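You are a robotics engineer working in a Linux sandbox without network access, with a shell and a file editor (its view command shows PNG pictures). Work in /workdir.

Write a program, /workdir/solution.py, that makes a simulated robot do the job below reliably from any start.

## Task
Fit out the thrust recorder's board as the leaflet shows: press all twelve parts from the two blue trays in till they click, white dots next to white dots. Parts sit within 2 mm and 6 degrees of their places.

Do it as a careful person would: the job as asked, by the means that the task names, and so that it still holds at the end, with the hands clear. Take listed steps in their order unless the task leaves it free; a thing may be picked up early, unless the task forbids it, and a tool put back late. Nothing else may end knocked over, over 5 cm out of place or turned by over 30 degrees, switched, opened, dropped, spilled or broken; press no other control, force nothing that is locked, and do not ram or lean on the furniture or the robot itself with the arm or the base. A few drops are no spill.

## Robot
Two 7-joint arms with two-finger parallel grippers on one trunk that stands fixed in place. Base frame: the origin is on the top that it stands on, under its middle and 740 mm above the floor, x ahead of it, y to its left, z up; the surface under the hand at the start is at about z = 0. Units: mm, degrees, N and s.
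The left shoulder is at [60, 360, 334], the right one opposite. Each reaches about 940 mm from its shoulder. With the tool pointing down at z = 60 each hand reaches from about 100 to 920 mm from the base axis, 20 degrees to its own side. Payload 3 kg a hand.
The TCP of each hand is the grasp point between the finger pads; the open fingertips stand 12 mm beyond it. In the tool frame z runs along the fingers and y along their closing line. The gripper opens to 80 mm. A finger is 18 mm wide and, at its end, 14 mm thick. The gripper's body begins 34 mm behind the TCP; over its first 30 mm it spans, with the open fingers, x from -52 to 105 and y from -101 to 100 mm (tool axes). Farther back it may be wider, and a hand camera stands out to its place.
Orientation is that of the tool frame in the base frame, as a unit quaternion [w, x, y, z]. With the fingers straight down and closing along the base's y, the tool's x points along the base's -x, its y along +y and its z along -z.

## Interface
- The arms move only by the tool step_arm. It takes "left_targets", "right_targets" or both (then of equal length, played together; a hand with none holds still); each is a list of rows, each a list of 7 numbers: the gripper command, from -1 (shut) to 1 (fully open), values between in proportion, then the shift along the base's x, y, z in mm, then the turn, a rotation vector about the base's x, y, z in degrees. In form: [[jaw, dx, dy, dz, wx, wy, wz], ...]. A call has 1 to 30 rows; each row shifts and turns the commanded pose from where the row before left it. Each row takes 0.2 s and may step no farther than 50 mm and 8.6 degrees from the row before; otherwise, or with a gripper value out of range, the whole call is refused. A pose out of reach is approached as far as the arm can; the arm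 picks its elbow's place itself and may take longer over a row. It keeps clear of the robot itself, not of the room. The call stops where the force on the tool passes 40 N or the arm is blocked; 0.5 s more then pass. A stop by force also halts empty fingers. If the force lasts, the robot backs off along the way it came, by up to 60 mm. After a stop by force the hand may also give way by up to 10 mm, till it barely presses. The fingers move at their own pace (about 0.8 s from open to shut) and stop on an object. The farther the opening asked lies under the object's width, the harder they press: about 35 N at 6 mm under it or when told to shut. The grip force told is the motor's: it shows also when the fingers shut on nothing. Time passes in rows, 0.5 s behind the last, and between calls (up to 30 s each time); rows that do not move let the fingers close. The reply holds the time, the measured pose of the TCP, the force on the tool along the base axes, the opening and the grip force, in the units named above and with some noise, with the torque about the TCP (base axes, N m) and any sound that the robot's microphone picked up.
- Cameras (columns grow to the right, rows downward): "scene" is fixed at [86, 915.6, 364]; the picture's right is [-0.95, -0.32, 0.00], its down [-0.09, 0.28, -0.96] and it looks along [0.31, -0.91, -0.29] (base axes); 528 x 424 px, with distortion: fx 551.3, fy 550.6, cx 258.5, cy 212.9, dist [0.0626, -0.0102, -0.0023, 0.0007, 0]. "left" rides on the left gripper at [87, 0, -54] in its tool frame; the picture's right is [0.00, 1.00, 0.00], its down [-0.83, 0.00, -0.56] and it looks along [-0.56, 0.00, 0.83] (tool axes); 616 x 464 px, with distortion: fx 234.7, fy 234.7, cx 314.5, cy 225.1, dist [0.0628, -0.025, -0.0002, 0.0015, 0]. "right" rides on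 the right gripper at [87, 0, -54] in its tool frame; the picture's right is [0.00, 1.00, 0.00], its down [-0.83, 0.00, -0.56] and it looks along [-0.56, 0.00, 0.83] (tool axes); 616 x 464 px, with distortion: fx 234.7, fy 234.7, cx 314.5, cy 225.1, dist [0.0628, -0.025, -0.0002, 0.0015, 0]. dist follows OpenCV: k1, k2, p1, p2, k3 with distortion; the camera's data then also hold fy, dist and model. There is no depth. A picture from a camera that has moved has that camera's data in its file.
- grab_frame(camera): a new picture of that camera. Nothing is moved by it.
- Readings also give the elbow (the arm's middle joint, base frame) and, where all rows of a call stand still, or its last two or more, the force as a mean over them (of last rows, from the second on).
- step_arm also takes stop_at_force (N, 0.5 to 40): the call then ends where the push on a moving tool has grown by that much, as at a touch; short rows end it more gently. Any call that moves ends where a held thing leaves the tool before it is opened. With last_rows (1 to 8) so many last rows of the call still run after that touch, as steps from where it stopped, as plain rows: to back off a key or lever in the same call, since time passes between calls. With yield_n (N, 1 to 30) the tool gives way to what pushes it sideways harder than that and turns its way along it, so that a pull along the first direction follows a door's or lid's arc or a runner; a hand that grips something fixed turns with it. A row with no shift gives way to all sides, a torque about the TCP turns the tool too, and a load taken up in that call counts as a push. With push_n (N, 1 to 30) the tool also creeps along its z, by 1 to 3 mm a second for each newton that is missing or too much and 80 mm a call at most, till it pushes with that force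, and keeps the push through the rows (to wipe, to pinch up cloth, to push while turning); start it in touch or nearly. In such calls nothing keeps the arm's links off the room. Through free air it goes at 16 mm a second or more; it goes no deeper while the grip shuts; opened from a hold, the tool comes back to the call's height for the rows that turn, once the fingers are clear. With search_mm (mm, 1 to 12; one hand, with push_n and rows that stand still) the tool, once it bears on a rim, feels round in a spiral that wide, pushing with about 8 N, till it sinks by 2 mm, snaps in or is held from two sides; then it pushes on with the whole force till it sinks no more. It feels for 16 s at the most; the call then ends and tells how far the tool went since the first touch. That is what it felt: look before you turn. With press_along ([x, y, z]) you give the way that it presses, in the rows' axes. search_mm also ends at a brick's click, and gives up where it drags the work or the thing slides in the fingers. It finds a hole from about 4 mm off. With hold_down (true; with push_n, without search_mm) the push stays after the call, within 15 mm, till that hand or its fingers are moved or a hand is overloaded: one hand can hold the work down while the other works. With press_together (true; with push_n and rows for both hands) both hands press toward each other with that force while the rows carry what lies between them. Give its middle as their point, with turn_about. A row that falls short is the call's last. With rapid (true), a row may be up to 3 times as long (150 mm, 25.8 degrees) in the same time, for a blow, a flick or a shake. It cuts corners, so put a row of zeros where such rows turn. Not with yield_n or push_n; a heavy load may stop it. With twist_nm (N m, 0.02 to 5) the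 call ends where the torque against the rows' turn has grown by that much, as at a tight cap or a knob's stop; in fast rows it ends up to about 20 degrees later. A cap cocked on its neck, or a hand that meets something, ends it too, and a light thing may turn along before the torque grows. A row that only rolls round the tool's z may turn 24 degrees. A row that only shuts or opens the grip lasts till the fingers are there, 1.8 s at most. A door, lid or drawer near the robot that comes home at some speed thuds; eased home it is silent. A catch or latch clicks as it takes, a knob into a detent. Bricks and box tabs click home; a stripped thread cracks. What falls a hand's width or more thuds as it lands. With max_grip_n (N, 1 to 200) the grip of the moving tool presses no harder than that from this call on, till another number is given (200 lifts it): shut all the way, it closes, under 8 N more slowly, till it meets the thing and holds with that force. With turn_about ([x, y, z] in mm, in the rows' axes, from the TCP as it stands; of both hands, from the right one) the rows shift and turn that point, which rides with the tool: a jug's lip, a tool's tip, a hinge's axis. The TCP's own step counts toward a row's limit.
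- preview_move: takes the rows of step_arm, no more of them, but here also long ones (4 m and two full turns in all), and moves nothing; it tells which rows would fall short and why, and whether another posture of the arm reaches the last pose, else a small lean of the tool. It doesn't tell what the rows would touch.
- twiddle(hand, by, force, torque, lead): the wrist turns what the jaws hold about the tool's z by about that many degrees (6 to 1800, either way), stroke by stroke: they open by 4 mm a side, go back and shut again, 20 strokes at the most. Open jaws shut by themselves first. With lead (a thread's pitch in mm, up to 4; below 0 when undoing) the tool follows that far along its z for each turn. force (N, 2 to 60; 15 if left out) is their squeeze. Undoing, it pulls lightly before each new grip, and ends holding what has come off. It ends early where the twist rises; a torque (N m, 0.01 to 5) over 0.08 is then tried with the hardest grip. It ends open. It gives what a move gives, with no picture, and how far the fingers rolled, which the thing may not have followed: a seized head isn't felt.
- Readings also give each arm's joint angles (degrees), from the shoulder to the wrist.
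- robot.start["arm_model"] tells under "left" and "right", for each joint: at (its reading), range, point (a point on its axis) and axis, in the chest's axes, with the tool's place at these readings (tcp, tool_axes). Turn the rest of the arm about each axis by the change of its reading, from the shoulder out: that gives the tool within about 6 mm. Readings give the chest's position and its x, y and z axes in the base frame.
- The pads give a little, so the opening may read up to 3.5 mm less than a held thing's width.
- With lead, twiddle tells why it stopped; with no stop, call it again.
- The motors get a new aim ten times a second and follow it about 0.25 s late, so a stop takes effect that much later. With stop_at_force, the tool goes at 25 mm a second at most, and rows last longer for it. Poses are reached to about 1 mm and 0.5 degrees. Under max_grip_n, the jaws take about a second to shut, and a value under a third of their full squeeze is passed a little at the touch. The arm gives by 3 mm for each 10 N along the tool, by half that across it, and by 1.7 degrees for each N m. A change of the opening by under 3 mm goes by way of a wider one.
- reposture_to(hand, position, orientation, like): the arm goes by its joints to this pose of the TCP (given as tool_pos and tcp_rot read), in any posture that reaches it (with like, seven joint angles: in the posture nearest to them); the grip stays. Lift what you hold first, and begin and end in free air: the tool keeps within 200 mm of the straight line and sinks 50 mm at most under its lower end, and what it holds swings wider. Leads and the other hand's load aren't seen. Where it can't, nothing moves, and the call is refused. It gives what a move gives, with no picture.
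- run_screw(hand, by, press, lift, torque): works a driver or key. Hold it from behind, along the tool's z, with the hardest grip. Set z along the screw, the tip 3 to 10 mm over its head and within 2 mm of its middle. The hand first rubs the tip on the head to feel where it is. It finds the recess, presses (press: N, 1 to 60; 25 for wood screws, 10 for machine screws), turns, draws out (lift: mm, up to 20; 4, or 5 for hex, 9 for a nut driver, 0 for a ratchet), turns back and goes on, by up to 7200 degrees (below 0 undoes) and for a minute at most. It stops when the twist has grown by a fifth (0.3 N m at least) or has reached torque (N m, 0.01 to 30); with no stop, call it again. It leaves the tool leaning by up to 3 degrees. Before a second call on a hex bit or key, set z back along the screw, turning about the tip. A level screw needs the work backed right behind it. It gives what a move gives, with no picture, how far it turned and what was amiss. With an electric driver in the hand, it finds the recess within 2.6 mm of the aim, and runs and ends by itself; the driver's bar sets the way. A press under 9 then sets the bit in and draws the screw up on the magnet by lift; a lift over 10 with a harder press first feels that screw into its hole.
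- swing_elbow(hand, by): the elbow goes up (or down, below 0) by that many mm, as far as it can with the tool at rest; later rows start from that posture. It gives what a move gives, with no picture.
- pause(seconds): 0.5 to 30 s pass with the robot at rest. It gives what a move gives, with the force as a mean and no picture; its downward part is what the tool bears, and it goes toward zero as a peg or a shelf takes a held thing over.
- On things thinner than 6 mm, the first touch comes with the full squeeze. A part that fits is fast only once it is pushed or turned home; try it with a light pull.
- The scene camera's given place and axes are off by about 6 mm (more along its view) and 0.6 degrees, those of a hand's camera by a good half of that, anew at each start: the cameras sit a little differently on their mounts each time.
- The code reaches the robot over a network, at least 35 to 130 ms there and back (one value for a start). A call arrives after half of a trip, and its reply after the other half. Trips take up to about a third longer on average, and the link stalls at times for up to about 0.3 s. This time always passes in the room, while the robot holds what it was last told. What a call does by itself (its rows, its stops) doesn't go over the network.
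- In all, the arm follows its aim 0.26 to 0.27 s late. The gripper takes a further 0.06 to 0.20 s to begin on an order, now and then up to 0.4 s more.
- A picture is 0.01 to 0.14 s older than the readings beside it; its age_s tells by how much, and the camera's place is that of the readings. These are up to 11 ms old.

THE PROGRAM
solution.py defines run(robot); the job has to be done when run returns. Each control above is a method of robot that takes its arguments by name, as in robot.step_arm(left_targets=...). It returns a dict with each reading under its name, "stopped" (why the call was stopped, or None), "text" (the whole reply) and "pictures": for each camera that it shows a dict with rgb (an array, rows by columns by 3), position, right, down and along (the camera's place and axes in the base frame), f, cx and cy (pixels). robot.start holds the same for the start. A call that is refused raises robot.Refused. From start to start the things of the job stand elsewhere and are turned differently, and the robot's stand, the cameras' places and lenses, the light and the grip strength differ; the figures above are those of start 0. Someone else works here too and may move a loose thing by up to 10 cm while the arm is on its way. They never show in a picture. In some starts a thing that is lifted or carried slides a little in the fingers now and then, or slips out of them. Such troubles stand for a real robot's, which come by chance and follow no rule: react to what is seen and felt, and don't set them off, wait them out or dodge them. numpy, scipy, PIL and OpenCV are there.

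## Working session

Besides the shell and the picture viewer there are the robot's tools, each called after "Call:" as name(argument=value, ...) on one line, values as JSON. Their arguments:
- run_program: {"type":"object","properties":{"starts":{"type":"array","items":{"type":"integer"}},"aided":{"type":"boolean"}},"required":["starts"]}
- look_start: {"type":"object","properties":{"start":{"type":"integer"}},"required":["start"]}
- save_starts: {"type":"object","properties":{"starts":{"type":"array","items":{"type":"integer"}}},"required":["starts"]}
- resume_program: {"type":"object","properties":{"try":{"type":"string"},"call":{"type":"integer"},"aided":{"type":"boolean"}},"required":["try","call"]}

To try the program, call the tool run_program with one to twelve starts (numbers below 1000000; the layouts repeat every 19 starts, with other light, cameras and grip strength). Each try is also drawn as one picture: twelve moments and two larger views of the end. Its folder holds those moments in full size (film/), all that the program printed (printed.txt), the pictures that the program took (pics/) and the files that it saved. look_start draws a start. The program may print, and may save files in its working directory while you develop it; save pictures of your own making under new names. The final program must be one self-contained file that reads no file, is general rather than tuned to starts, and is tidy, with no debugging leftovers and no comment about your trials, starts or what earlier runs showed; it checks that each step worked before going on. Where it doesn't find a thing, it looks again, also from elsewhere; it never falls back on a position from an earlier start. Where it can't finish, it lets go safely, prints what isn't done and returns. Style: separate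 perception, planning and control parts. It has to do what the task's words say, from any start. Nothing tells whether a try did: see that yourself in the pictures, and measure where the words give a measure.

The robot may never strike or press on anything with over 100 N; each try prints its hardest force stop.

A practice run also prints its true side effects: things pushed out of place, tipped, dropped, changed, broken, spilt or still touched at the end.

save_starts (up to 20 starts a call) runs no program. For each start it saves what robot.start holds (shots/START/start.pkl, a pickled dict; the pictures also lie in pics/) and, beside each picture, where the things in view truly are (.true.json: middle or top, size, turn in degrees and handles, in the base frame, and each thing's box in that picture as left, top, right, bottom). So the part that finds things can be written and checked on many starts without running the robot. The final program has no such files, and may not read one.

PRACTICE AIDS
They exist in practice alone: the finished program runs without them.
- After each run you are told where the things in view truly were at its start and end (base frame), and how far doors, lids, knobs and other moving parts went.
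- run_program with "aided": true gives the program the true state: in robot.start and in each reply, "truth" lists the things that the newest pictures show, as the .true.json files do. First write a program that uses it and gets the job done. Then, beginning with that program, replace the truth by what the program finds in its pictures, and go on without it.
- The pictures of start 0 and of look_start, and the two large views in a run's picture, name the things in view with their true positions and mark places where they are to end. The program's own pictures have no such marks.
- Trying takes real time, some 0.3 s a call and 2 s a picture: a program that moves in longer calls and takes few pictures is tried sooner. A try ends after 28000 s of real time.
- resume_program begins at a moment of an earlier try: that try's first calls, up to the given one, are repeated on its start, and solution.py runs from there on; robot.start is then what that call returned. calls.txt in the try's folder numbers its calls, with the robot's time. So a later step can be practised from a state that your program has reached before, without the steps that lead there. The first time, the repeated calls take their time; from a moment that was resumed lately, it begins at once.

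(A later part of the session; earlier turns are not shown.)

```bash
cd /workdir; ls; wc -l src/*; ls runs | tail -30
```

```text
__pycache__
dev
pics
runs
shots
solution.py
src
src015
src017
src019
src020
src021
src023
start0
    92 src/a_head.py
    86 src/b_shape.py
   174 src/c_things.py
   226 src/d_view.py
   157 src/e_board.py
   251 src/f_parts.py
   138 src/g_survey.py
    77 src/l_links.py
   375 src/m_room.py
    78 src/n_sight.py
   125 src/o_holds.py
   170 src/p_plans.py
   302 src/r_arm.py
   203 src/s_scout.py
   298 src/t_job.py
  2752 total
020_start88
020_start89
020_start90
020_start91
020_start92
021_start102
021_start104
021_start105
021_start106
021_start107
021_start108
021_start109
021_start95
021_start96
021_start97
021_start98
021_start99
022_start104
023_start116
023_start117
023_start118
023_start120
023_start123
023_start124
023_start125
023_start126
023_start127
023_start128
023_start130
023_start131
```

```bash
cd /workdir; cat src/t_job.py
```

```text
# ======================================================================================================================
# Control: the job
# ======================================================================================================================

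# For each kind: how high over its seat it meets the socket, the step to press by and the most force. Under the knob
# there is a push button, so it gets the lightest touch.
PRESSES = {kind: (SHAFT_Z - kind.seat_z, .8, 6.) if kind is KNOB else (PIN_LENGTH, 1.2, 19.) for kind in KINDS}


class Fitter:
    """Fits the parts in the leaflet's order."""

    MOST_STEPS = 20  # for one socket
    HOVER_Z = 46.
    # For each new grip on a part, the presses to try: whether it is taken to have slid sideways, and the aim's offset.
    AIMS = (((False, 0, 0), (True, 0, 0), (False, 0, 0)),
            ((False, 0, 0), (False, 1.5, 0), (False, -1.5, 0)),
            ((False, 0, 0), (False, 0, 1.2), (False, 0, -1.2)))

    def __init__(self, robot):
        self.robot, self.scene = robot, Scene()
        self.hands = Hands(robot, self.scene)
        self.scout = Scout(self.hands, self.scene)
        self.failed_tools = []
        self.steps, self.misses = collections.Counter(), collections.Counter()

    def waiting(self):
        return [socket for socket in SOCKETS if socket not in self.scene.seated]

    def work(self):
        """Goes on step by step. After a setback, or if a part is heard to pop out, it first takes stock."""
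        self.hands.rise()
        must_take_stock = True
        while True:
            label = self.waiting()[0].label if self.waiting() else 'the last look'
            self.steps[label] += 1
            if self.steps[label] > self.MOST_STEPS:
                raise Setback(f'giving up on {label}')
            try:
                if must_take_stock or self.hands.sounds['pop']:
                    self.take_stock()
                    must_take_stock = False
                if self.waiting():
                    self.advance(self.waiting()[0])
                else:
                    self.inspect()
                    self.hands.park_both()
                    return
            except (Setback, self.robot.Refused) as setback:
                print(f'{label}: {setback}')
                must_take_stock = True

    def take_stock(self):
        self.make_safe()
        if not self.scout.has_bearings:
            self.scout.get_bearings()
        if self.hands.sounds['pop']:
            self.inspect()
        self.scout.survey()

    def inspect(self):
        """Makes sure that all the parts that went in still are."""
        arm, pops = self.hands.engage(self.hands.active), self.hands.sounds['pop']
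        views = self.scout.views_of_board(arm.name)
        for socket in list(self.scene.seated):
            self.check_seated(arm, socket, views, not pops)
        self.hands.sounds['pop'] -= pops

    def advance(self, socket):
        """Seats a part, or else brings it a step nearer to that."""
        part = self.scout.find(socket.kind)
        if self.scene.is_at_seat(part.kind, part.pose, socket) and not self.misses[socket] % 2:
            self.misses[socket] += 1
            self.scene.parts.remove(part)
            self.scene.seated.append(socket)
            self.check_seated(self.hands.engage(self.hands.active), socket, part.views, False)
            return
        is_upright = upper_side(part.kind, part.pose)[2] > .7
        main = self.try_directly if is_upright else self.try_by_handover
        for _ in range(2):
            if not stands_on_edge(part) and (main(part, socket) or self.try_moving(part)) or self.try_dragging(part):
                return
            self.failed_tools.clear()
            self.hands.park_both()
        raise Setback(f'there is no way to take the {part.kind.name}')

    def can_reach(self, hand, tool, *later):
        """Whether a hand has not yet failed at a pose, and can come down to it and to the later poses."""
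        gaps = [tool.twist_to(other) for name, other in self.failed_tools if name == hand]
        return (all(norm(gap[:3]) > 2.5 or norm(gap[3:]) > 10 for gap in gaps)
                and all(self.hands.reaches(hand, *way_down(pose)) for pose in (tool, *later)))

    def get_above(self, hand, tool, opening):
        """Takes a hand, open so far, to just short of a pose; tells whether there was a way."""
        arm = self.hands.engage(hand)
        arm.set_opening(opening)
        self.failed_tools.append((hand, tool))
        return self.hands.try_travel(arm, *way_down(tool))

    def try_directly(self, part, socket):
        for hand, hold, end in direct_plans(self.scene, part, socket, self.hands.active):
            tool = part.pose @ hold.tool
            if self.can_reach(hand, tool, end) and self.get_above(hand, tool, hold.opening):
                self.seat(self.pick(hand, part, hold), socket)
                return True
        return False

    def try_by_handover(self, part, socket):
        for hand, giver, taker, meeting, ends in handover_plans(self.scene, part, socket):
            other, tool = self.hands.arms[other_hand(hand)], part.pose @ giver.tool
            if (self.can_reach(hand, tool) and all(self.can_reach(other.name, end) for end in ends)
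                    and self.hands.reaches(hand, meeting @ giver.tool, meeting @ giver.tool @ BACK_OFF)
                    and self.hands.reaches(other.name, meeting @ taker.tool @ STAND_OFF, meeting @ taker.tool)
                    and self.get_above(hand, tool, giver.opening)):
                self.hand_over(self.pick(hand, part, giver), other, taker, meeting)
                if seat_choices(self.scene, socket, other.name, other.load.grip, taker.letting_go):
                    self.seat(other, socket)
                else:
                    self.put_down(other)
                return True
        return False

    def try_moving(self, part):
        for hand, hold in move_plans(self.scene, part):
            tool = part.pose @ hold.tool
            rests = itertools.islice(resting_tools(self.scene, hand, tool, part.kind, hold.tool.inv(), hold), 0, 8, 2)
            if (self.can_reach(hand, tool) and any(self.can_reach(hand, rest) for rest in rests)
                    and self.get_above(hand, tool, hold.opening)):
                self.put_down(self.pick(hand, part, hold))
                return True
        return False

    def try_dragging(self, part):
        for hand, opening, tool, shift in drag_plans(self.scene, part):
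            if self.can_reach(hand, tool) and self.get_above(hand, tool, opening):
                self.drag(self.hands.arms[hand], part, part.pose.inv() @ tool, shift)
                self.scout.survey()
                return True
        return False

    def pick(self, hand, part, hold):
        """Takes the part that the hand is above. If a finger lands on something, it comes in a little to one side."""
        arm = self.hands.arms[hand]
        for aside in (0, 1.3, -1.3):
            self.scout.confirm(part, arm)
            if arm.ease_in(part.pose @ hold.tool @ Pose(aside * Y), -Z, 12., 5.) < 2:
                arm.grip(part.kind, part.pose, hold)
                arm.load.origins.append(arm.pose)
                self.scene.parts.remove(part)
                self.failed_tools.pop()
                arm.leave()
                return arm
            arm.follow(approach(part.pose @ hold.tool), 14., 2)
        raise Setback(f'the fingers met something above the {part.kind.name}')

    def drag(self, arm, part, touch, shift):
        """Sets the fingertips on the part that the hand is above, at a pose in its frame, and draws it along."""
        self.scout.confirm(part, arm)
        arm.ease_in((part.pose @ touch).shifted(-3 * Z), -Z, 12., 3.)
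        arm.rub(shift, 5.)
        arm.leave()

    def hand_over(self, one, other, taker, meeting):
        """One hand holds its part up at the meeting pose, and the other takes it by the top."""
        tool = meeting @ one.load.grip.inv()
        if not self.hands.try_travel(one, tool, tool @ BACK_OFF):
            raise Setback(f'the {one.name} hand cannot hold the {one.load.kind.name} out')
        givers_view = self.scout.check_grip(one).unmasked()
        kind, pose = one.load.kind, one.pose @ one.load.grip
        other.set_opening(taker.opening + 2)
        views = self.scout.views_of_offered(other, pose @ taker.tool)
        pose, facing, dot = fit_offered(kind, givers_view, views, pose)
        if kind.key == 360 and dot < 250:
            raise Setback(f'the {kind.name} does not show its dot to the {other.name} hand')
        tool = pose @ taker.tool
        if other.ease_in(tool, tool.R[:, 2], 8., 3.) > 2.5:
            raise Setback(f'the {other.name} hand met something before the {kind.name}')
        other.grip(kind, pose, taker)
        other.load.grip = other.load.grip @ facing
        one.release(8)
        one.follow([one.pose @ BACK_OFF], 15.)
        other.play(other.still(1))
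        self.hands.engage(other.name)

    def hover(self, arm, socket):
        """Brings the held part over its socket. Gives the seat, in the board's frame, that it is lined up with."""
        scene, load = self.scene, arm.load
        for _, seat in seat_choices(scene, socket, arm.name, load.grip, load.hold.letting_go, arm.pose)[:6]:
            goal = scene.board @ seat
            if self.hands.try_travel(arm, goal.at_height(self.HOVER_Z) @ load.grip.inv(), goal @ load.grip.inv()):
                return seat
        raise Setback(f'the {load.kind.name} cannot be brought to its socket as it is held')

    def line_up(self, arm, socket, is_sideways):
        """Hovers till one view shows both the part and the board where they are taken to be. Gives the seat."""
        for _ in range(5):
            seat = self.hover(arm, socket)
            planned = self.scene.board @ seat @ arm.load.grip.inv()
            if not self.scout.follow_board(self.scout.check_grip(arm, is_sideways)):
                self.scout.spot_board(self.scout.view_from(arm.name, overhead_poses(self.scene.board.p[1])))
                continue
            change = planned.twist_to(self.scene.board @ seat @ arm.load.grip.inv())
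            if norm(change[:3]) < 3 and norm(change[3:]) < 3:
                return seat
        raise Setback(f'the {socket.kind.name} could not be lined up with its socket')

    def seat(self, arm, socket):
        """Presses the held part home. If it misses, it is lined up anew; after a new grip also a little to one side."""
        kind, load, taken = socket.kind, arm.load, arm.load.grip.p
        for is_sideways, along, across in self.AIMS[self.misses[socket] % len(self.AIMS)]:
            load.grip = Pose(taken, load.grip.R)
            seat = self.line_up(arm, socket, is_sideways)
            goal = self.scene.board @ seat @ load.grip.inv()
            has_clicked, _ = arm.press(goal.shifted(rot(Z * yaw_of(goal)) @ [along, across, 0]), *PRESSES[kind])
            if has_clicked or arm.is_held_down():
                self.let_go_of_seated(arm, socket, has_clicked)
                return
            arm.follow([arm.pose.at_height(goal.p[2] + self.HOVER_Z - kind.seat_z)], 8.)
        self.misses[socket] += 1
        raise Setback(f'the {kind.name} does not go in as it is held')

    def let_go_of_seated(self, arm, socket, has_clicked):
        """Lets go of a part in its socket and checks on it. The buzzer also goes in askew; then it must be taken anew."""
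        arm.release()
        arm.leave()
        view = self.scout.plain(arm.look())
        if socket.kind is BUZZER and abs(buzzer_spin(view, self.scene.board @ socket.seat)) > MOST_TURN:
            raise Setback('the buzzer has gone in askew')
        self.scene.seated.append(socket)
        self.check_seated(arm, socket, [view], has_clicked)

    def check_seated(self, arm, socket, views, has_clicked):
        """A part counts as home by two of three signs: it clicked, it is seen there, it is felt at the right height."""
        is_seen = self.scout.sees_seated(arm.name, socket, views)
        if not (has_clicked and is_seen):
            clicks_now, height = self.push_home(arm, socket)
            if (has_clicked or clicks_now) + is_seen + (abs(height) < 1) < 2:
                self.scene.seated.remove(socket)
                raise Setback(f'the {socket.kind.name} has not stayed in its socket')

    def push_home(self, arm, socket):
        """Presses on the part in a socket with the shut fingertips. Tells whether it clicked and how high it stands."""
        kind = socket.kind
        arm.set_opening(0)
        for tool in pushing_tools(self.scene, socket, arm.name, kind.seat_z + kind.height_in_the_middle):
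            if self.hands.try_travel(arm, *way_down(tool)):
                outcome = arm.press(tool, *PRESSES[kind])
                arm.leave()
                return outcome
        return False, np.inf

    def put_down(self, arm):
        """Lowers the held part till it touches the table or a tray, at a place with room round it, and lets it go."""
        self.hands.engage(arm.name)
        load = arm.load
        goals = resting_tools(self.scene, arm.name, arm.pose, load.kind, load.grip, load.hold)
        if not any(self.hands.try_travel(arm, *way_down(goal)) for goal in itertools.chain(goals, load.origins)):
            raise Setback(f'there is no room to put the {load.kind.name} down')
        self.scout.check_grip(arm)
        arm.follow([arm.pose.shifted(-26 * unit(Z - arm.pose.R[:, 2]))], 15.)
        arm.feel(-24 * Z, 3.)
        self.scene.parts.insert(0, Part((load.kind,), (arm.pose @ load.grip)(load.kind.shape.middle)))
        arm.release(2)
        arm.leave()

    def make_safe(self):
        """Draws the hands back from whatever they are at, puts down what they hold and parks them."""
        arms = sorted(self.hands.arms.values(), key=lambda arm: arm.load is not None)
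        for arm, other in zip(arms, arms[::-1]):
            if arm.body.at(arm.pose).gap(other.body.at(other.pose), 40.) < 40:
                arm.follow([arm.pose @ Pose(-90 * Z)], 15.)
            elif arm.body.at(arm.pose).bottom() < self.HOVER_Z - 8:
                arm.leave()
        for arm in arms:
            if arm.load:
                self.put_down(arm)
        self.hands.park_both()

    def give_up(self):
        for _ in range(3):
            try:
                self.make_safe()
                return
            except (Setback, self.robot.Refused) as setback:
                print(f'while letting go: {setback}')


def run(robot):
    fitter = Fitter(robot)
    try:
        fitter.work()
    except (Setback, robot.Refused) as setback:
        print(setback)
        fitter.give_up()
    left = [socket.label for socket in fitter.waiting()]
    print(f'not done: {", ".join(left)}' if left else 'all twelve parts are in')
```

```bash
cd /workdir; cat src/f_parts.py src/g_survey.py
```

```text
# ======================================================================================================================
# Perception: a close look at a part
# ======================================================================================================================

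def in_plain_light(view, hidden):
    """A view as it would be in even light, judged by the table and the trays where they are not hidden."""
    red, green, blue = np.moveaxis(view.rgb + 1e-3, -1, 0)
    wood = (1.1 * green < red) & (red < 1.6 * green) & (.45 * green < blue) & (blue < .85 * green)
    tray = (1.2 * red < blue) & (blue < 1.9 * red) & (1.1 * red < green) & (1.04 * green < blue)
    weight = (((wood | tray) & view.clear & ~hidden) + 1e-4).astype(np.float32)
    level = green / np.where(tray, PAINTS['tray'].colour[1], PAINTS['wood'].colour[1]).astype(np.float32)
    sums = cv2.resize(np.dstack([level * weight, weight]), None, fx=.125, fy=.125, interpolation=cv2.INTER_AREA)
    sums = blur(sums, 3.) + .03 * blur(sums, 12.)
    plain = copy.copy(view)
    plain.rgb = view.rgb / cv2.resize(sums[..., 0] / sums[..., 1], view.size[::-1])[..., None]
    return plain


def rests(kind):
    """The ways in which a part may lie, each with how unlikely it is: on its pins, a side, an end or its head."""
    upright, head = (np.eye(3), 0.), (rot(X * 180), 1.)
    if kind.is_flat:
        return [upright, head] + [(rot(X * 74 * sign), 2.) for sign in (1, -1)]
    if kind.is_round:
        return [upright, head, (rot(X * 90), .5)] + [(rot(X * 37 * sign), 1.) for sign in (1, -1) if kind is BUZZER]
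    signs = (1, -1) if kind.key == 360 else (1,)
    return [upright, head] + [(rot(axis * 90 * sign), odds) for axis, odds in ((X, 0.), (Y, 1.)) for sign in signs]


def lowest(kind, pose):
    """The height of a part's lowest point."""
    return float(pose(kind.shape.corners)[:, 2].min())


class Evidence:
    """For the pixels of a patch, how much better each material explains them than what is known to be there."""

    FLOOR = .3

    def __init__(self, patch, known):
        self.patch, self.view, self.maps = patch, patch.view, {}
        self.ground = sum(PAINTS[name].likelihood(patch.image) for name in ('wood', 'tray')) / 2
        for shape, pose in known:
            for material, mask in self.masks(shape, pose).items():
                near = grow(mask, 2)
                self.ground[near] = np.maximum(self.ground[near], PAINTS[material].likelihood(patch.image[near]))

    def masks(self, shape, pose):
        """For each material of a shape, the pixels that it covers."""
        if self.view.depth(pose(shape.box)).min() < 20:
            return {}
        self.patch.shape = shape
        names = sorted(set(shape.materials))
        canvas = np.array([0] + [names.index(name) + 1 for name in shape.materials], np.uint8)[self.patch.draw(pose)]
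        seen = np.flatnonzero(np.bincount(canvas.ravel()))
        return {names[number - 1]: canvas == number for number in seen if number}

    def of(self, material):
        if material not in self.maps:
            odds = (PAINTS[material].likelihood(self.patch.image) + self.FLOOR) / (self.ground + self.FLOOR)
            self.maps[material] = (np.log(odds) * self.patch.clear * (material != 'pin')).astype(np.float32)
        return self.maps[material]

    def scores(self, shape, pose, reach):
        """The evidence for a shape at a pose, for each shift of its drawing by up to so many pixels."""
        total = np.zeros((2 * reach + 1,) * 2, np.float32)
        for material, mask in self.masks(shape, pose).items():
            x, y, width, height = cv2.boundingRect(mask.astype(np.uint8))
            field = np.pad(self.of(material), reach)[y:y + height + 2 * reach, x:x + width + 2 * reach]
            total += cv2.matchTemplate(field, mask[y:y + height, x:x + width].astype(np.float32), cv2.TM_CCORR)
        return total

    def marks(self, kind, pose):
        """The evidence for white dots and dark holes, in light or shade: how they differ from the face round them."""
        masks, total = self.masks(kind.shape, pose), 0.
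        for material, measure in (('dot', self.patch.image.min(2) + .03), ('hole', 1 / (self.patch.image.max(2) + .03))):
            if material in masks and kind.colour in masks:
                mark = masks[material] & self.patch.clear
                ring = masks[kind.colour] & grow(mark, 3) & ~grow(mark, 1)
                if ring.any():
                    total += float(np.clip(np.log(measure[mark] / np.median(measure[ring])) / .04 - 3, -5, 10).sum())
        return total

    def comb(self, shape, pose):
        """The evidence for a few pins, which mirror all colours: how they stand out from the gaps between them."""
        pins, *gaps = (self.masks(shape, pose @ Pose(shift * X)).get('pin') for shift in (0, 2.55, -2.55))
        if pins is None or any(gap is None for gap in gaps):
            return 0.
        step = self.patch.image[pins].mean(0) - np.mean([self.patch.image[gap].mean(0) for gap in gaps], axis=0)
        return float(pins.sum() * min(norm(step) / .02, 8))

    def details(self, kind, pose):
        """The evidence for those small things that tell which way round a part is."""
        return self.marks(kind, pose) + (kind in (PLUG, BUZZER) and self.comb(kind.shape, pose))


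def gather(views, place, radius, known):
    """The evidence round a place in each of the views that show it."""
    room = Shape([block('', 0, 0, 2 * radius, 2 * radius, -14, 18)])
    return [Evidence(patch, known) for patch in (Patch(view, room, Pose(place), 4) for view in views) if patch.usable]


def weigh(clues, kind, pose):
    """The evidence for a part at a pose: in all, and for each pixel that it covers."""
    layers = [clue.of(material)[mask & clue.patch.clear] for clue in clues
              for material, mask in clue.masks(kind.shape, pose).items()]
    total = float(sum(layer.sum() for layer in layers))
    return total + sum(clue.details(kind, pose) for clue in clues), total / max(sum(layer.size for layer in layers), 100)


def fit_part(kind, views, pose, slack, steps=COARSE_TO_FINE, axes=np.eye(3)):
    return align([Patch(view, kind.shape, pose) for view in views], pose, np.array(slack, float), steps, axes)


def rough_poses(kind, clues, place, floor, reach):
    """For every way of lying and every turn, the best place near the given one; the likeliest first."""
    shape, span = kind.shape, np.arange(-reach, reach + .1, .7)
    offsets = np.stack(np.meshgrid(span, span, [0, 2, 4, 6.5, 9, 12]), -1).reshape(-1, 3)
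    guesses = []
    for rest, odds in rests(kind):
        middle = np.array([*place[:2], floor - lowest(kind, Pose(-rest @ shape.middle, rest))])
        shifts = [np.round(clue.view.project(middle + offsets) - clue.view.project(middle)).astype(int) for clue in clues]
        for yaw in range(0, kind.key if abs(rest[2, 2]) > .5 else 360, 12):
            turn = rot(Z * yaw) @ rest
            pose, total = Pose(middle - turn @ shape.middle, turn), 0
            for clue, shift in zip(clues, shifts):
                most = abs(shift).max()
                total = total + clue.scores(shape, pose, most)[shift[:, 1] + most, shift[:, 0] + most]
            guesses.append((total.max() * (1 - .03 * odds), odds, pose.shifted(offsets[total.argmax()])))
    return sorted(guesses, key=first, reverse=True)


def likely_starts(kind, clues, place, floor, reach):
    """The few likeliest rough poses that are quite unlike each other, with how unlikely each way of lying is."""
    starts = []
    for _, odds, pose in rough_poses(kind, clues, place, floor, reach):
        if len(starts) < 6 - 2 * kind.is_round and all(kind.turn_of_outline(pose, other) > 35 for _, other in starts):
            starts.append((odds, pose))
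    if kind.is_round:
        odds, pose = starts[0]
        starts.append((odds, pose @ Pose(2 * kind.body.mean(0), rot(X * 180))))
    return starts


def best_roll(kind, clues, pose):
    """The turn about its own axis that brings a part's dot and pins to where the views show them."""
    return max((Pose(R=rot(Z * roll)) for roll in range(0, kind.key, 10 if kind.is_round else 180)),
               key=lambda turn: sum(clue.details(kind, pose @ turn) for clue in clues))


Finding = collections.namedtuple('Finding', 'kind pose strength margin')


def recognise(kinds, views, place, floor, known, reach=7):
    """Which of the kinds lies near a place, and how, by views in plain light. None if none of them does.

    The finding's strength is its evidence for each pixel, its margin the share by which it beats any other reading.
    """
    clues = gather(views, [*place[:2], floor + 10], max(kind.radius for kind in kinds) + reach, known)
    if len(clues) < min(len(views), 2):
        return None
    found = []
    for kind in kinds:
        for odds, pose in likely_starts(kind, clues, place, floor, reach):
            pose = fit_part(kind, views, pose, [4, 4, 3, .1, .1, 8], (2., 1., 1., 0., 0., 0.))
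            if kind is BUZZER:
                pose = pose @ best_roll(kind, clues, pose)
            found.append((weigh(clues, kind, pose)[0] * (1 - .03 * odds), odds, kind, pose))
    for _, odds, kind, pose in sorted(found, key=first, reverse=True)[:3]:
        tilted = fit_part(kind, views, pose, [4, 4, 4, 15, 15, 8])
        if norm(pose.twist_to(tilted)[3:5]) > 7 + 8 * kind.is_round:
            found.append((weigh(clues, kind, tilted)[0] * (.98 - .03 * odds), odds, kind, tilted))
    evidence, _, kind, pose = max(found, key=first)
    rival = max([0] + [one[0] for one in found if one[2] is not kind or kind.turn_of_outline(one[3], pose) > 45])
    pose = fit_part(kind, views, pose, [4, 4, 3, .1, .1, 30], FINE)
    strength = min(weigh([clue], kind, pose)[1] for clue in clues)
    return Finding(kind, pose, strength, 1 - rival / evidence) if strength > .6 else None


def refit(kind, views, pose, known, slack):
    """A part's pose by new views, given a close one; and the strength of the evidence for it in the last view."""
    pose = fit_part(kind, views, pose, slack)
    return pose, weigh(gather(views[-1:], pose(kind.shape.middle), kind.radius + 3, known), kind, pose)[1]


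def slid_to_fit(kind, views, pose, direction, reach):
    """A pose slid along a direction to where the views show the part. Fingers beside the part don't mislead this."""
    patches = [patch for patch in (Patch(view, kind.shape, pose, 28) for view in views) if patch.usable]
    clues = gather(views, pose(kind.shape.middle), kind.radius + reach, ()) if kind is BUZZER else []

    def misfit(slide):
        slid = pose.shifted(slide * direction)
        return (sum(patch.blotchiness(slid) + .02 * abs(slide) for patch in patches)
                - .4 * sum(weigh([clue], kind, slid)[1] for clue in clues))

    return pose.shifted(direction * min(sorted(np.arange(-reach, reach + .1, .5), key=abs), key=misfit))


def buzzer_spin(view, pose):
    """How far the buzzer is turned from a pose, by the line from the hole in its top to its dot; 0 if they don't show."""
    pitch = .15
    grid = np.stack(np.meshgrid(*[np.arange(-60, 61) * pitch] * 2, [15.05]), -1)[:, :, 0]
    radius = np.linalg.norm(grid[..., :2], axis=2)
    light = np.log(cv2.remap(view.rgb.min(2), np.float32(view.project(pose(grid))), None, cv2.INTER_CUBIC).clip(0) + .03)
    light = np.clip(light - np.median(light[radius < 5.5]), -.05, .55)
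    hole, dot = (blur(light, .6 * size / pitch) - blur(light, 1.3 * size / pitch) for size in (1.2, 1.75))

    def likeness(spin):
        shift = np.c_[np.eye(2), -(rot(Z * spin) @ BUZZER_DOT)[:2] / pitch]
        return np.sqrt((hole.clip(0) * cv2.warpAffine(dot, shift, dot.shape).clip(0))[radius < 2.5].max())

    spin = max(range(-48, 49), key=likeness)
    return spin if likeness(spin) > .1 else 0


def spun_to_fit(view, pose):
    """The held buzzer's pose, turned toward what a view shows. Seen aslant, its dot tells most on the near side."""
    spin = buzzer_spin(view, pose)
    doubt = 1.6 if angle_between(BUZZER_DOT, pose.inv()(view.camera.p) * FLAT[:3]) < 60 else 3.5
    return pose @ Pose(R=rot(Z * spin * (1 if abs(spin) > 2.5 * doubt else 4 / (4 + doubt ** 2))))


def fit_grip(view, kind, grip, side, is_sideways):
    """A held part's pose in the tool's frame, given the one it had and the side that it is held from.

    One view tells little about distance, so the part is taken to have slid only up or down, or else only sideways.
    """
    pose = view.tool @ grip
    up, line = pose.R @ side, view.tool.R[:, 1]
    axes = np.array([np.cross(line, up), line, up]).T
    way, slack = (axes[:, 0], [1, 1, .1]) if is_sideways else (up, [.1, 1, 1])
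    pose = fit_part(kind, [view], slid_to_fit(kind, [view], pose, way, 6), slack + [.3, .3, 1], (0.,) * 4, axes)
    return view.tool.inv() @ (spun_to_fit(view, pose) if kind is BUZZER and side[2] > .7 else pose)


def fit_offered(kind, givers_view, views, pose):
    """A part that one hand holds out, by that hand's view and the other's views of its top.

    Gives its pose, the turn about its axis that puts its dot right, and the evidence for that dot. The cameras face
    each other, so the edges tell little about its place along the line between them.
    """
    ray = unit(pose(kind.shape.middle) - givers_view.camera.p)
    pose = fit_part(kind, [givers_view] + views, slid_to_fit(kind, views, pose, ray, 6), [2, 2, .2, 1.5, 1.5, 1.5],
                    (1., 1., 0., 0., 0., 0.), least_turn(Z, ray))
    clues = gather(views, pose(kind.shape.middle), kind.radius + 3, ())
    facing = best_roll(kind, clues, pose)
    if kind.is_round:
        facing = pose.inv() @ fit_part(kind, views, pose @ facing, [.01, .01, .01, .01, .01, 10], FINE, pose.R)
    return pose, facing, sum(clue.marks(kind, pose @ facing) for clue in clues)


# ======================================================================================================================
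# Perception: the whole table
# ======================================================================================================================

LOOKALIKES = (  # the kinds that look alike from afar, their colours, and how many parts of them there are
    ((DISPLAY,), ('teal',), 1), ((PROCESSOR,), ('blue',), 1), ((CLOCK,), ('purple',), 1), ((CURRENT,), ('red',), 1),
    ((AMPLIFIER, PLUG), ('green',), 4), ((RELAY,), ('orange',), 1), ((FUSE,), ('yellow',), 1),
    ((KNOB, BUZZER), ('cap', 'black'), 2))


def disc(radius):
    kernel = cv2.getStructuringElement(cv2.MORPH_ELLIPSE, (2 * int(radius) + 1,) * 2).astype(np.float32)
    return kernel / kernel.sum()


def shrink(mask, radius):
    return ~grow(~mask, radius)


def blobs(mask, least):
    """The connected pieces of a mask that have at least so many pixels, the largest first."""
    _, labels, stats, _ = cv2.connectedComponentsWithStats(mask.astype(np.uint8))
    areas = stats[1:, cv2.CC_STAT_AREA]
    return [labels == k + 1 for k in np.argsort(-areas) if areas[k] >= least]


class Overview:
    """Views of the whole table from above, laid out on one chart."""

    def __init__(self, views, board):
        self.board, self.levels = board, {}
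        self.views = [in_plain_light(view, view.outline(BOARD_BASE, board)) for view in views]
        self.chart = Chart([10, board.p[1] - 850], [680, board.p[1] + 850], 1.5)
        self.wood, self.tray = ([PAINTS[name].likelihood(view.rgb) for view in self.views] for name in ('wood', 'tray'))

    def layers(self, images, z):
        """An image for each view, projected on a level; and for each how much it counts, more when seen from above."""
        if z not in self.levels:
            grid = self.chart.grid(z)
            self.levels[z] = ([view.project(grid).astype(np.float32) for view in self.views], np.float32(
                [view.sees(grid) * (view.camera.p[2] / np.linalg.norm(grid - view.camera.p, axis=2)) ** 10
                 for view in self.views]))
        maps, weights = self.levels[z]
        return np.array([cv2.remap(np.float32(image), pixels, None, cv2.INTER_LINEAR)
                         for image, pixels in zip(images, maps)]), weights

    def merged(self, images, z):
        layers, weights = self.layers(images, z)
        return (layers * weights).sum(0) / (weights.sum(0) + 1e-9)

    def covered_by(self, shape, pose, z):
        return self.merged([view.outline(shape, pose) for view in self.views], z) > .15

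    def footprint(self, shape, pose):
        mask = np.zeros(self.chart.size, np.uint8)
        for low, high in zip(shape.low, shape.high):
            corners = pose(rectangle((low + high) / 2, X * (high - low) / 2, Y * (high - low) / 2))
            cv2.fillConvexPoly(mask, np.round(self.chart.pixels(corners)).astype(np.int32), 1)
        return mask > 0

    def find_trays(self):
        mask = self.merged([tray > wood + .5 for tray, wood in zip(self.tray, self.wood)], 10) > .5
        trays = []
        for blob in blobs(grow(shrink(shrink(grow(mask, 3), 3), 12), 12), 10000)[:2]:
            middle, _, yaw = cv2.minAreaRect(np.argwhere(blob)[:, ::-1].astype(np.float32))
            pose = Pose(self.chart.places(middle), rot(Z * yaw))
            near = sorted(self.views, key=lambda view: norm(view.camera.p - pose.p))[:2]
            trays.append(align([Patch(view, TRAY, pose) for view in near], pose, np.array([5, 5, .1, .01, .01, 2]),
                               (2., 2., 1., 1., 0., 0.)))
        return trays

    def find_leaflet(self):
        """The middle of the leaflet's lower edge: where a white strip of its width borders on something else."""
        colours = [np.moveaxis(view.rgb, -1, 0) for view in self.views]
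        white = self.merged([(.61 * red < blue) & (blue < 1.1 * red) & (green > .4) for red, green, blue in colours], 0)
        half = int(LEAFLET_WIDTH / 2 / self.chart.pitch)
        pattern = np.zeros((2 * half + 41, 161), np.float32)
        pattern[8:-8, 74:90] = -1
        pattern[20:-20, 80:90] = 1
        found = []
        for yaw in np.arange(-25, 25.1, .5):
            turned = cv2.warpAffine(pattern, cv2.getRotationMatrix2D((80, half + 20), -yaw, 1), pattern.shape[::-1])
            _, score, _, corner = cv2.minMaxLoc(cv2.matchTemplate(np.pad(white, ((0, 0), (0, 70))), turned, cv2.TM_CCORR))
            found.append((score, Pose(self.chart.places(np.add(corner, (79.5, half + 20))), rot(Z * yaw))))
        return max(found, key=first)[1]

    def find_table(self):
        """Between which y the table is seen."""
        rows = np.flatnonzero((self.merged([wood > .3 for wood in self.wood], 0) > .5).sum(1) > 60)
        return self.chart.low[1] + self.chart.pitch * rows[[0, -1]]

    def find_clutter(self, known):
        """Where bulky things stand that are none of the known ones; and the same with their thin ends."""
        strange = (self.merged([wood < .3 for wood in self.wood], 0) > .4) & ~known
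        strange = shrink(grow(strange, 2), 2)
        bulk = grow(shrink(strange, 12), 12)
        whole = bulk
        for _ in range(12):
            whole = grow(whole, 2) & strange
        return bulk, whole

    def find_parts(self, weight, known, seated):
        """For each group of lookalikes, the places where one may lie: (evidence, kinds, place, is among the likeliest).

        `weight` tells for each place how likely a loose part is there.
        """
        clues = [Evidence(Patch(view, DECK, Pose(view.camera.p * FLAT[:3]), 1000), known) for view in self.views]
        in_the_open = cv2.filter2D(self.merged([clue.ground > .3 for clue in clues], 10), -1, disc(22))
        weight = weight * np.clip(4 * in_the_open - 1.8, 0, 1) * np.clip(10 * self.levels[10][1].sum(0), 0, 1)
        found, free = [], weight > 0
        for kinds, colours, count in LOOKALIKES:
            count -= sum(socket.kind in kinds for socket in seated)
            if count <= 0:
                continue
            evidence = self.merged([np.clip(np.max([clue.of(name) for name in colours], axis=0), 0, 4) for clue in clues], 10)
            radius = max(kind.radius for kind in kinds) / self.chart.pitch
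            inner, wide = (cv2.filter2D(evidence * free, -1, disc(share * radius)) for share in (.85, 1.8))
            score = np.float32(blur(inner - wide, 2.) * weight * free)
            for rank in range(count + 3):
                _, strength, _, pixel = cv2.minMaxLoc(score)
                distance = np.hypot(*(np.indices(score.shape) - np.reshape(pixel[::-1], (2, 1, 1))))
                score[distance < radius] = 0
                free &= (distance > .9 * radius) | (rank >= count)
                found.append((strength, kinds, self.chart.places(pixel, 10), rank < count))
        return found

    def find_stands(self, tray):
        """Which slotted stands a tray has, and how they are turned: the choice that lies on the darkest places."""
        dark = self.merged([np.clip(1 - view.rgb[..., 2] / PAINTS['tray'].colour[2], 0, .3) for view in self.views], 10)
        choices = [(stands, tray @ Pose(R=rot(Z * turn))) for stands in TRAY_STANDS for turn in (0, 90)]

        def darkness(choice):
            under = self.footprint(*choice)
            return dark[under].mean() - dark[grow(under, 7) & ~grow(under, 4)].mean()

        return max(choices, key=darkness)
```

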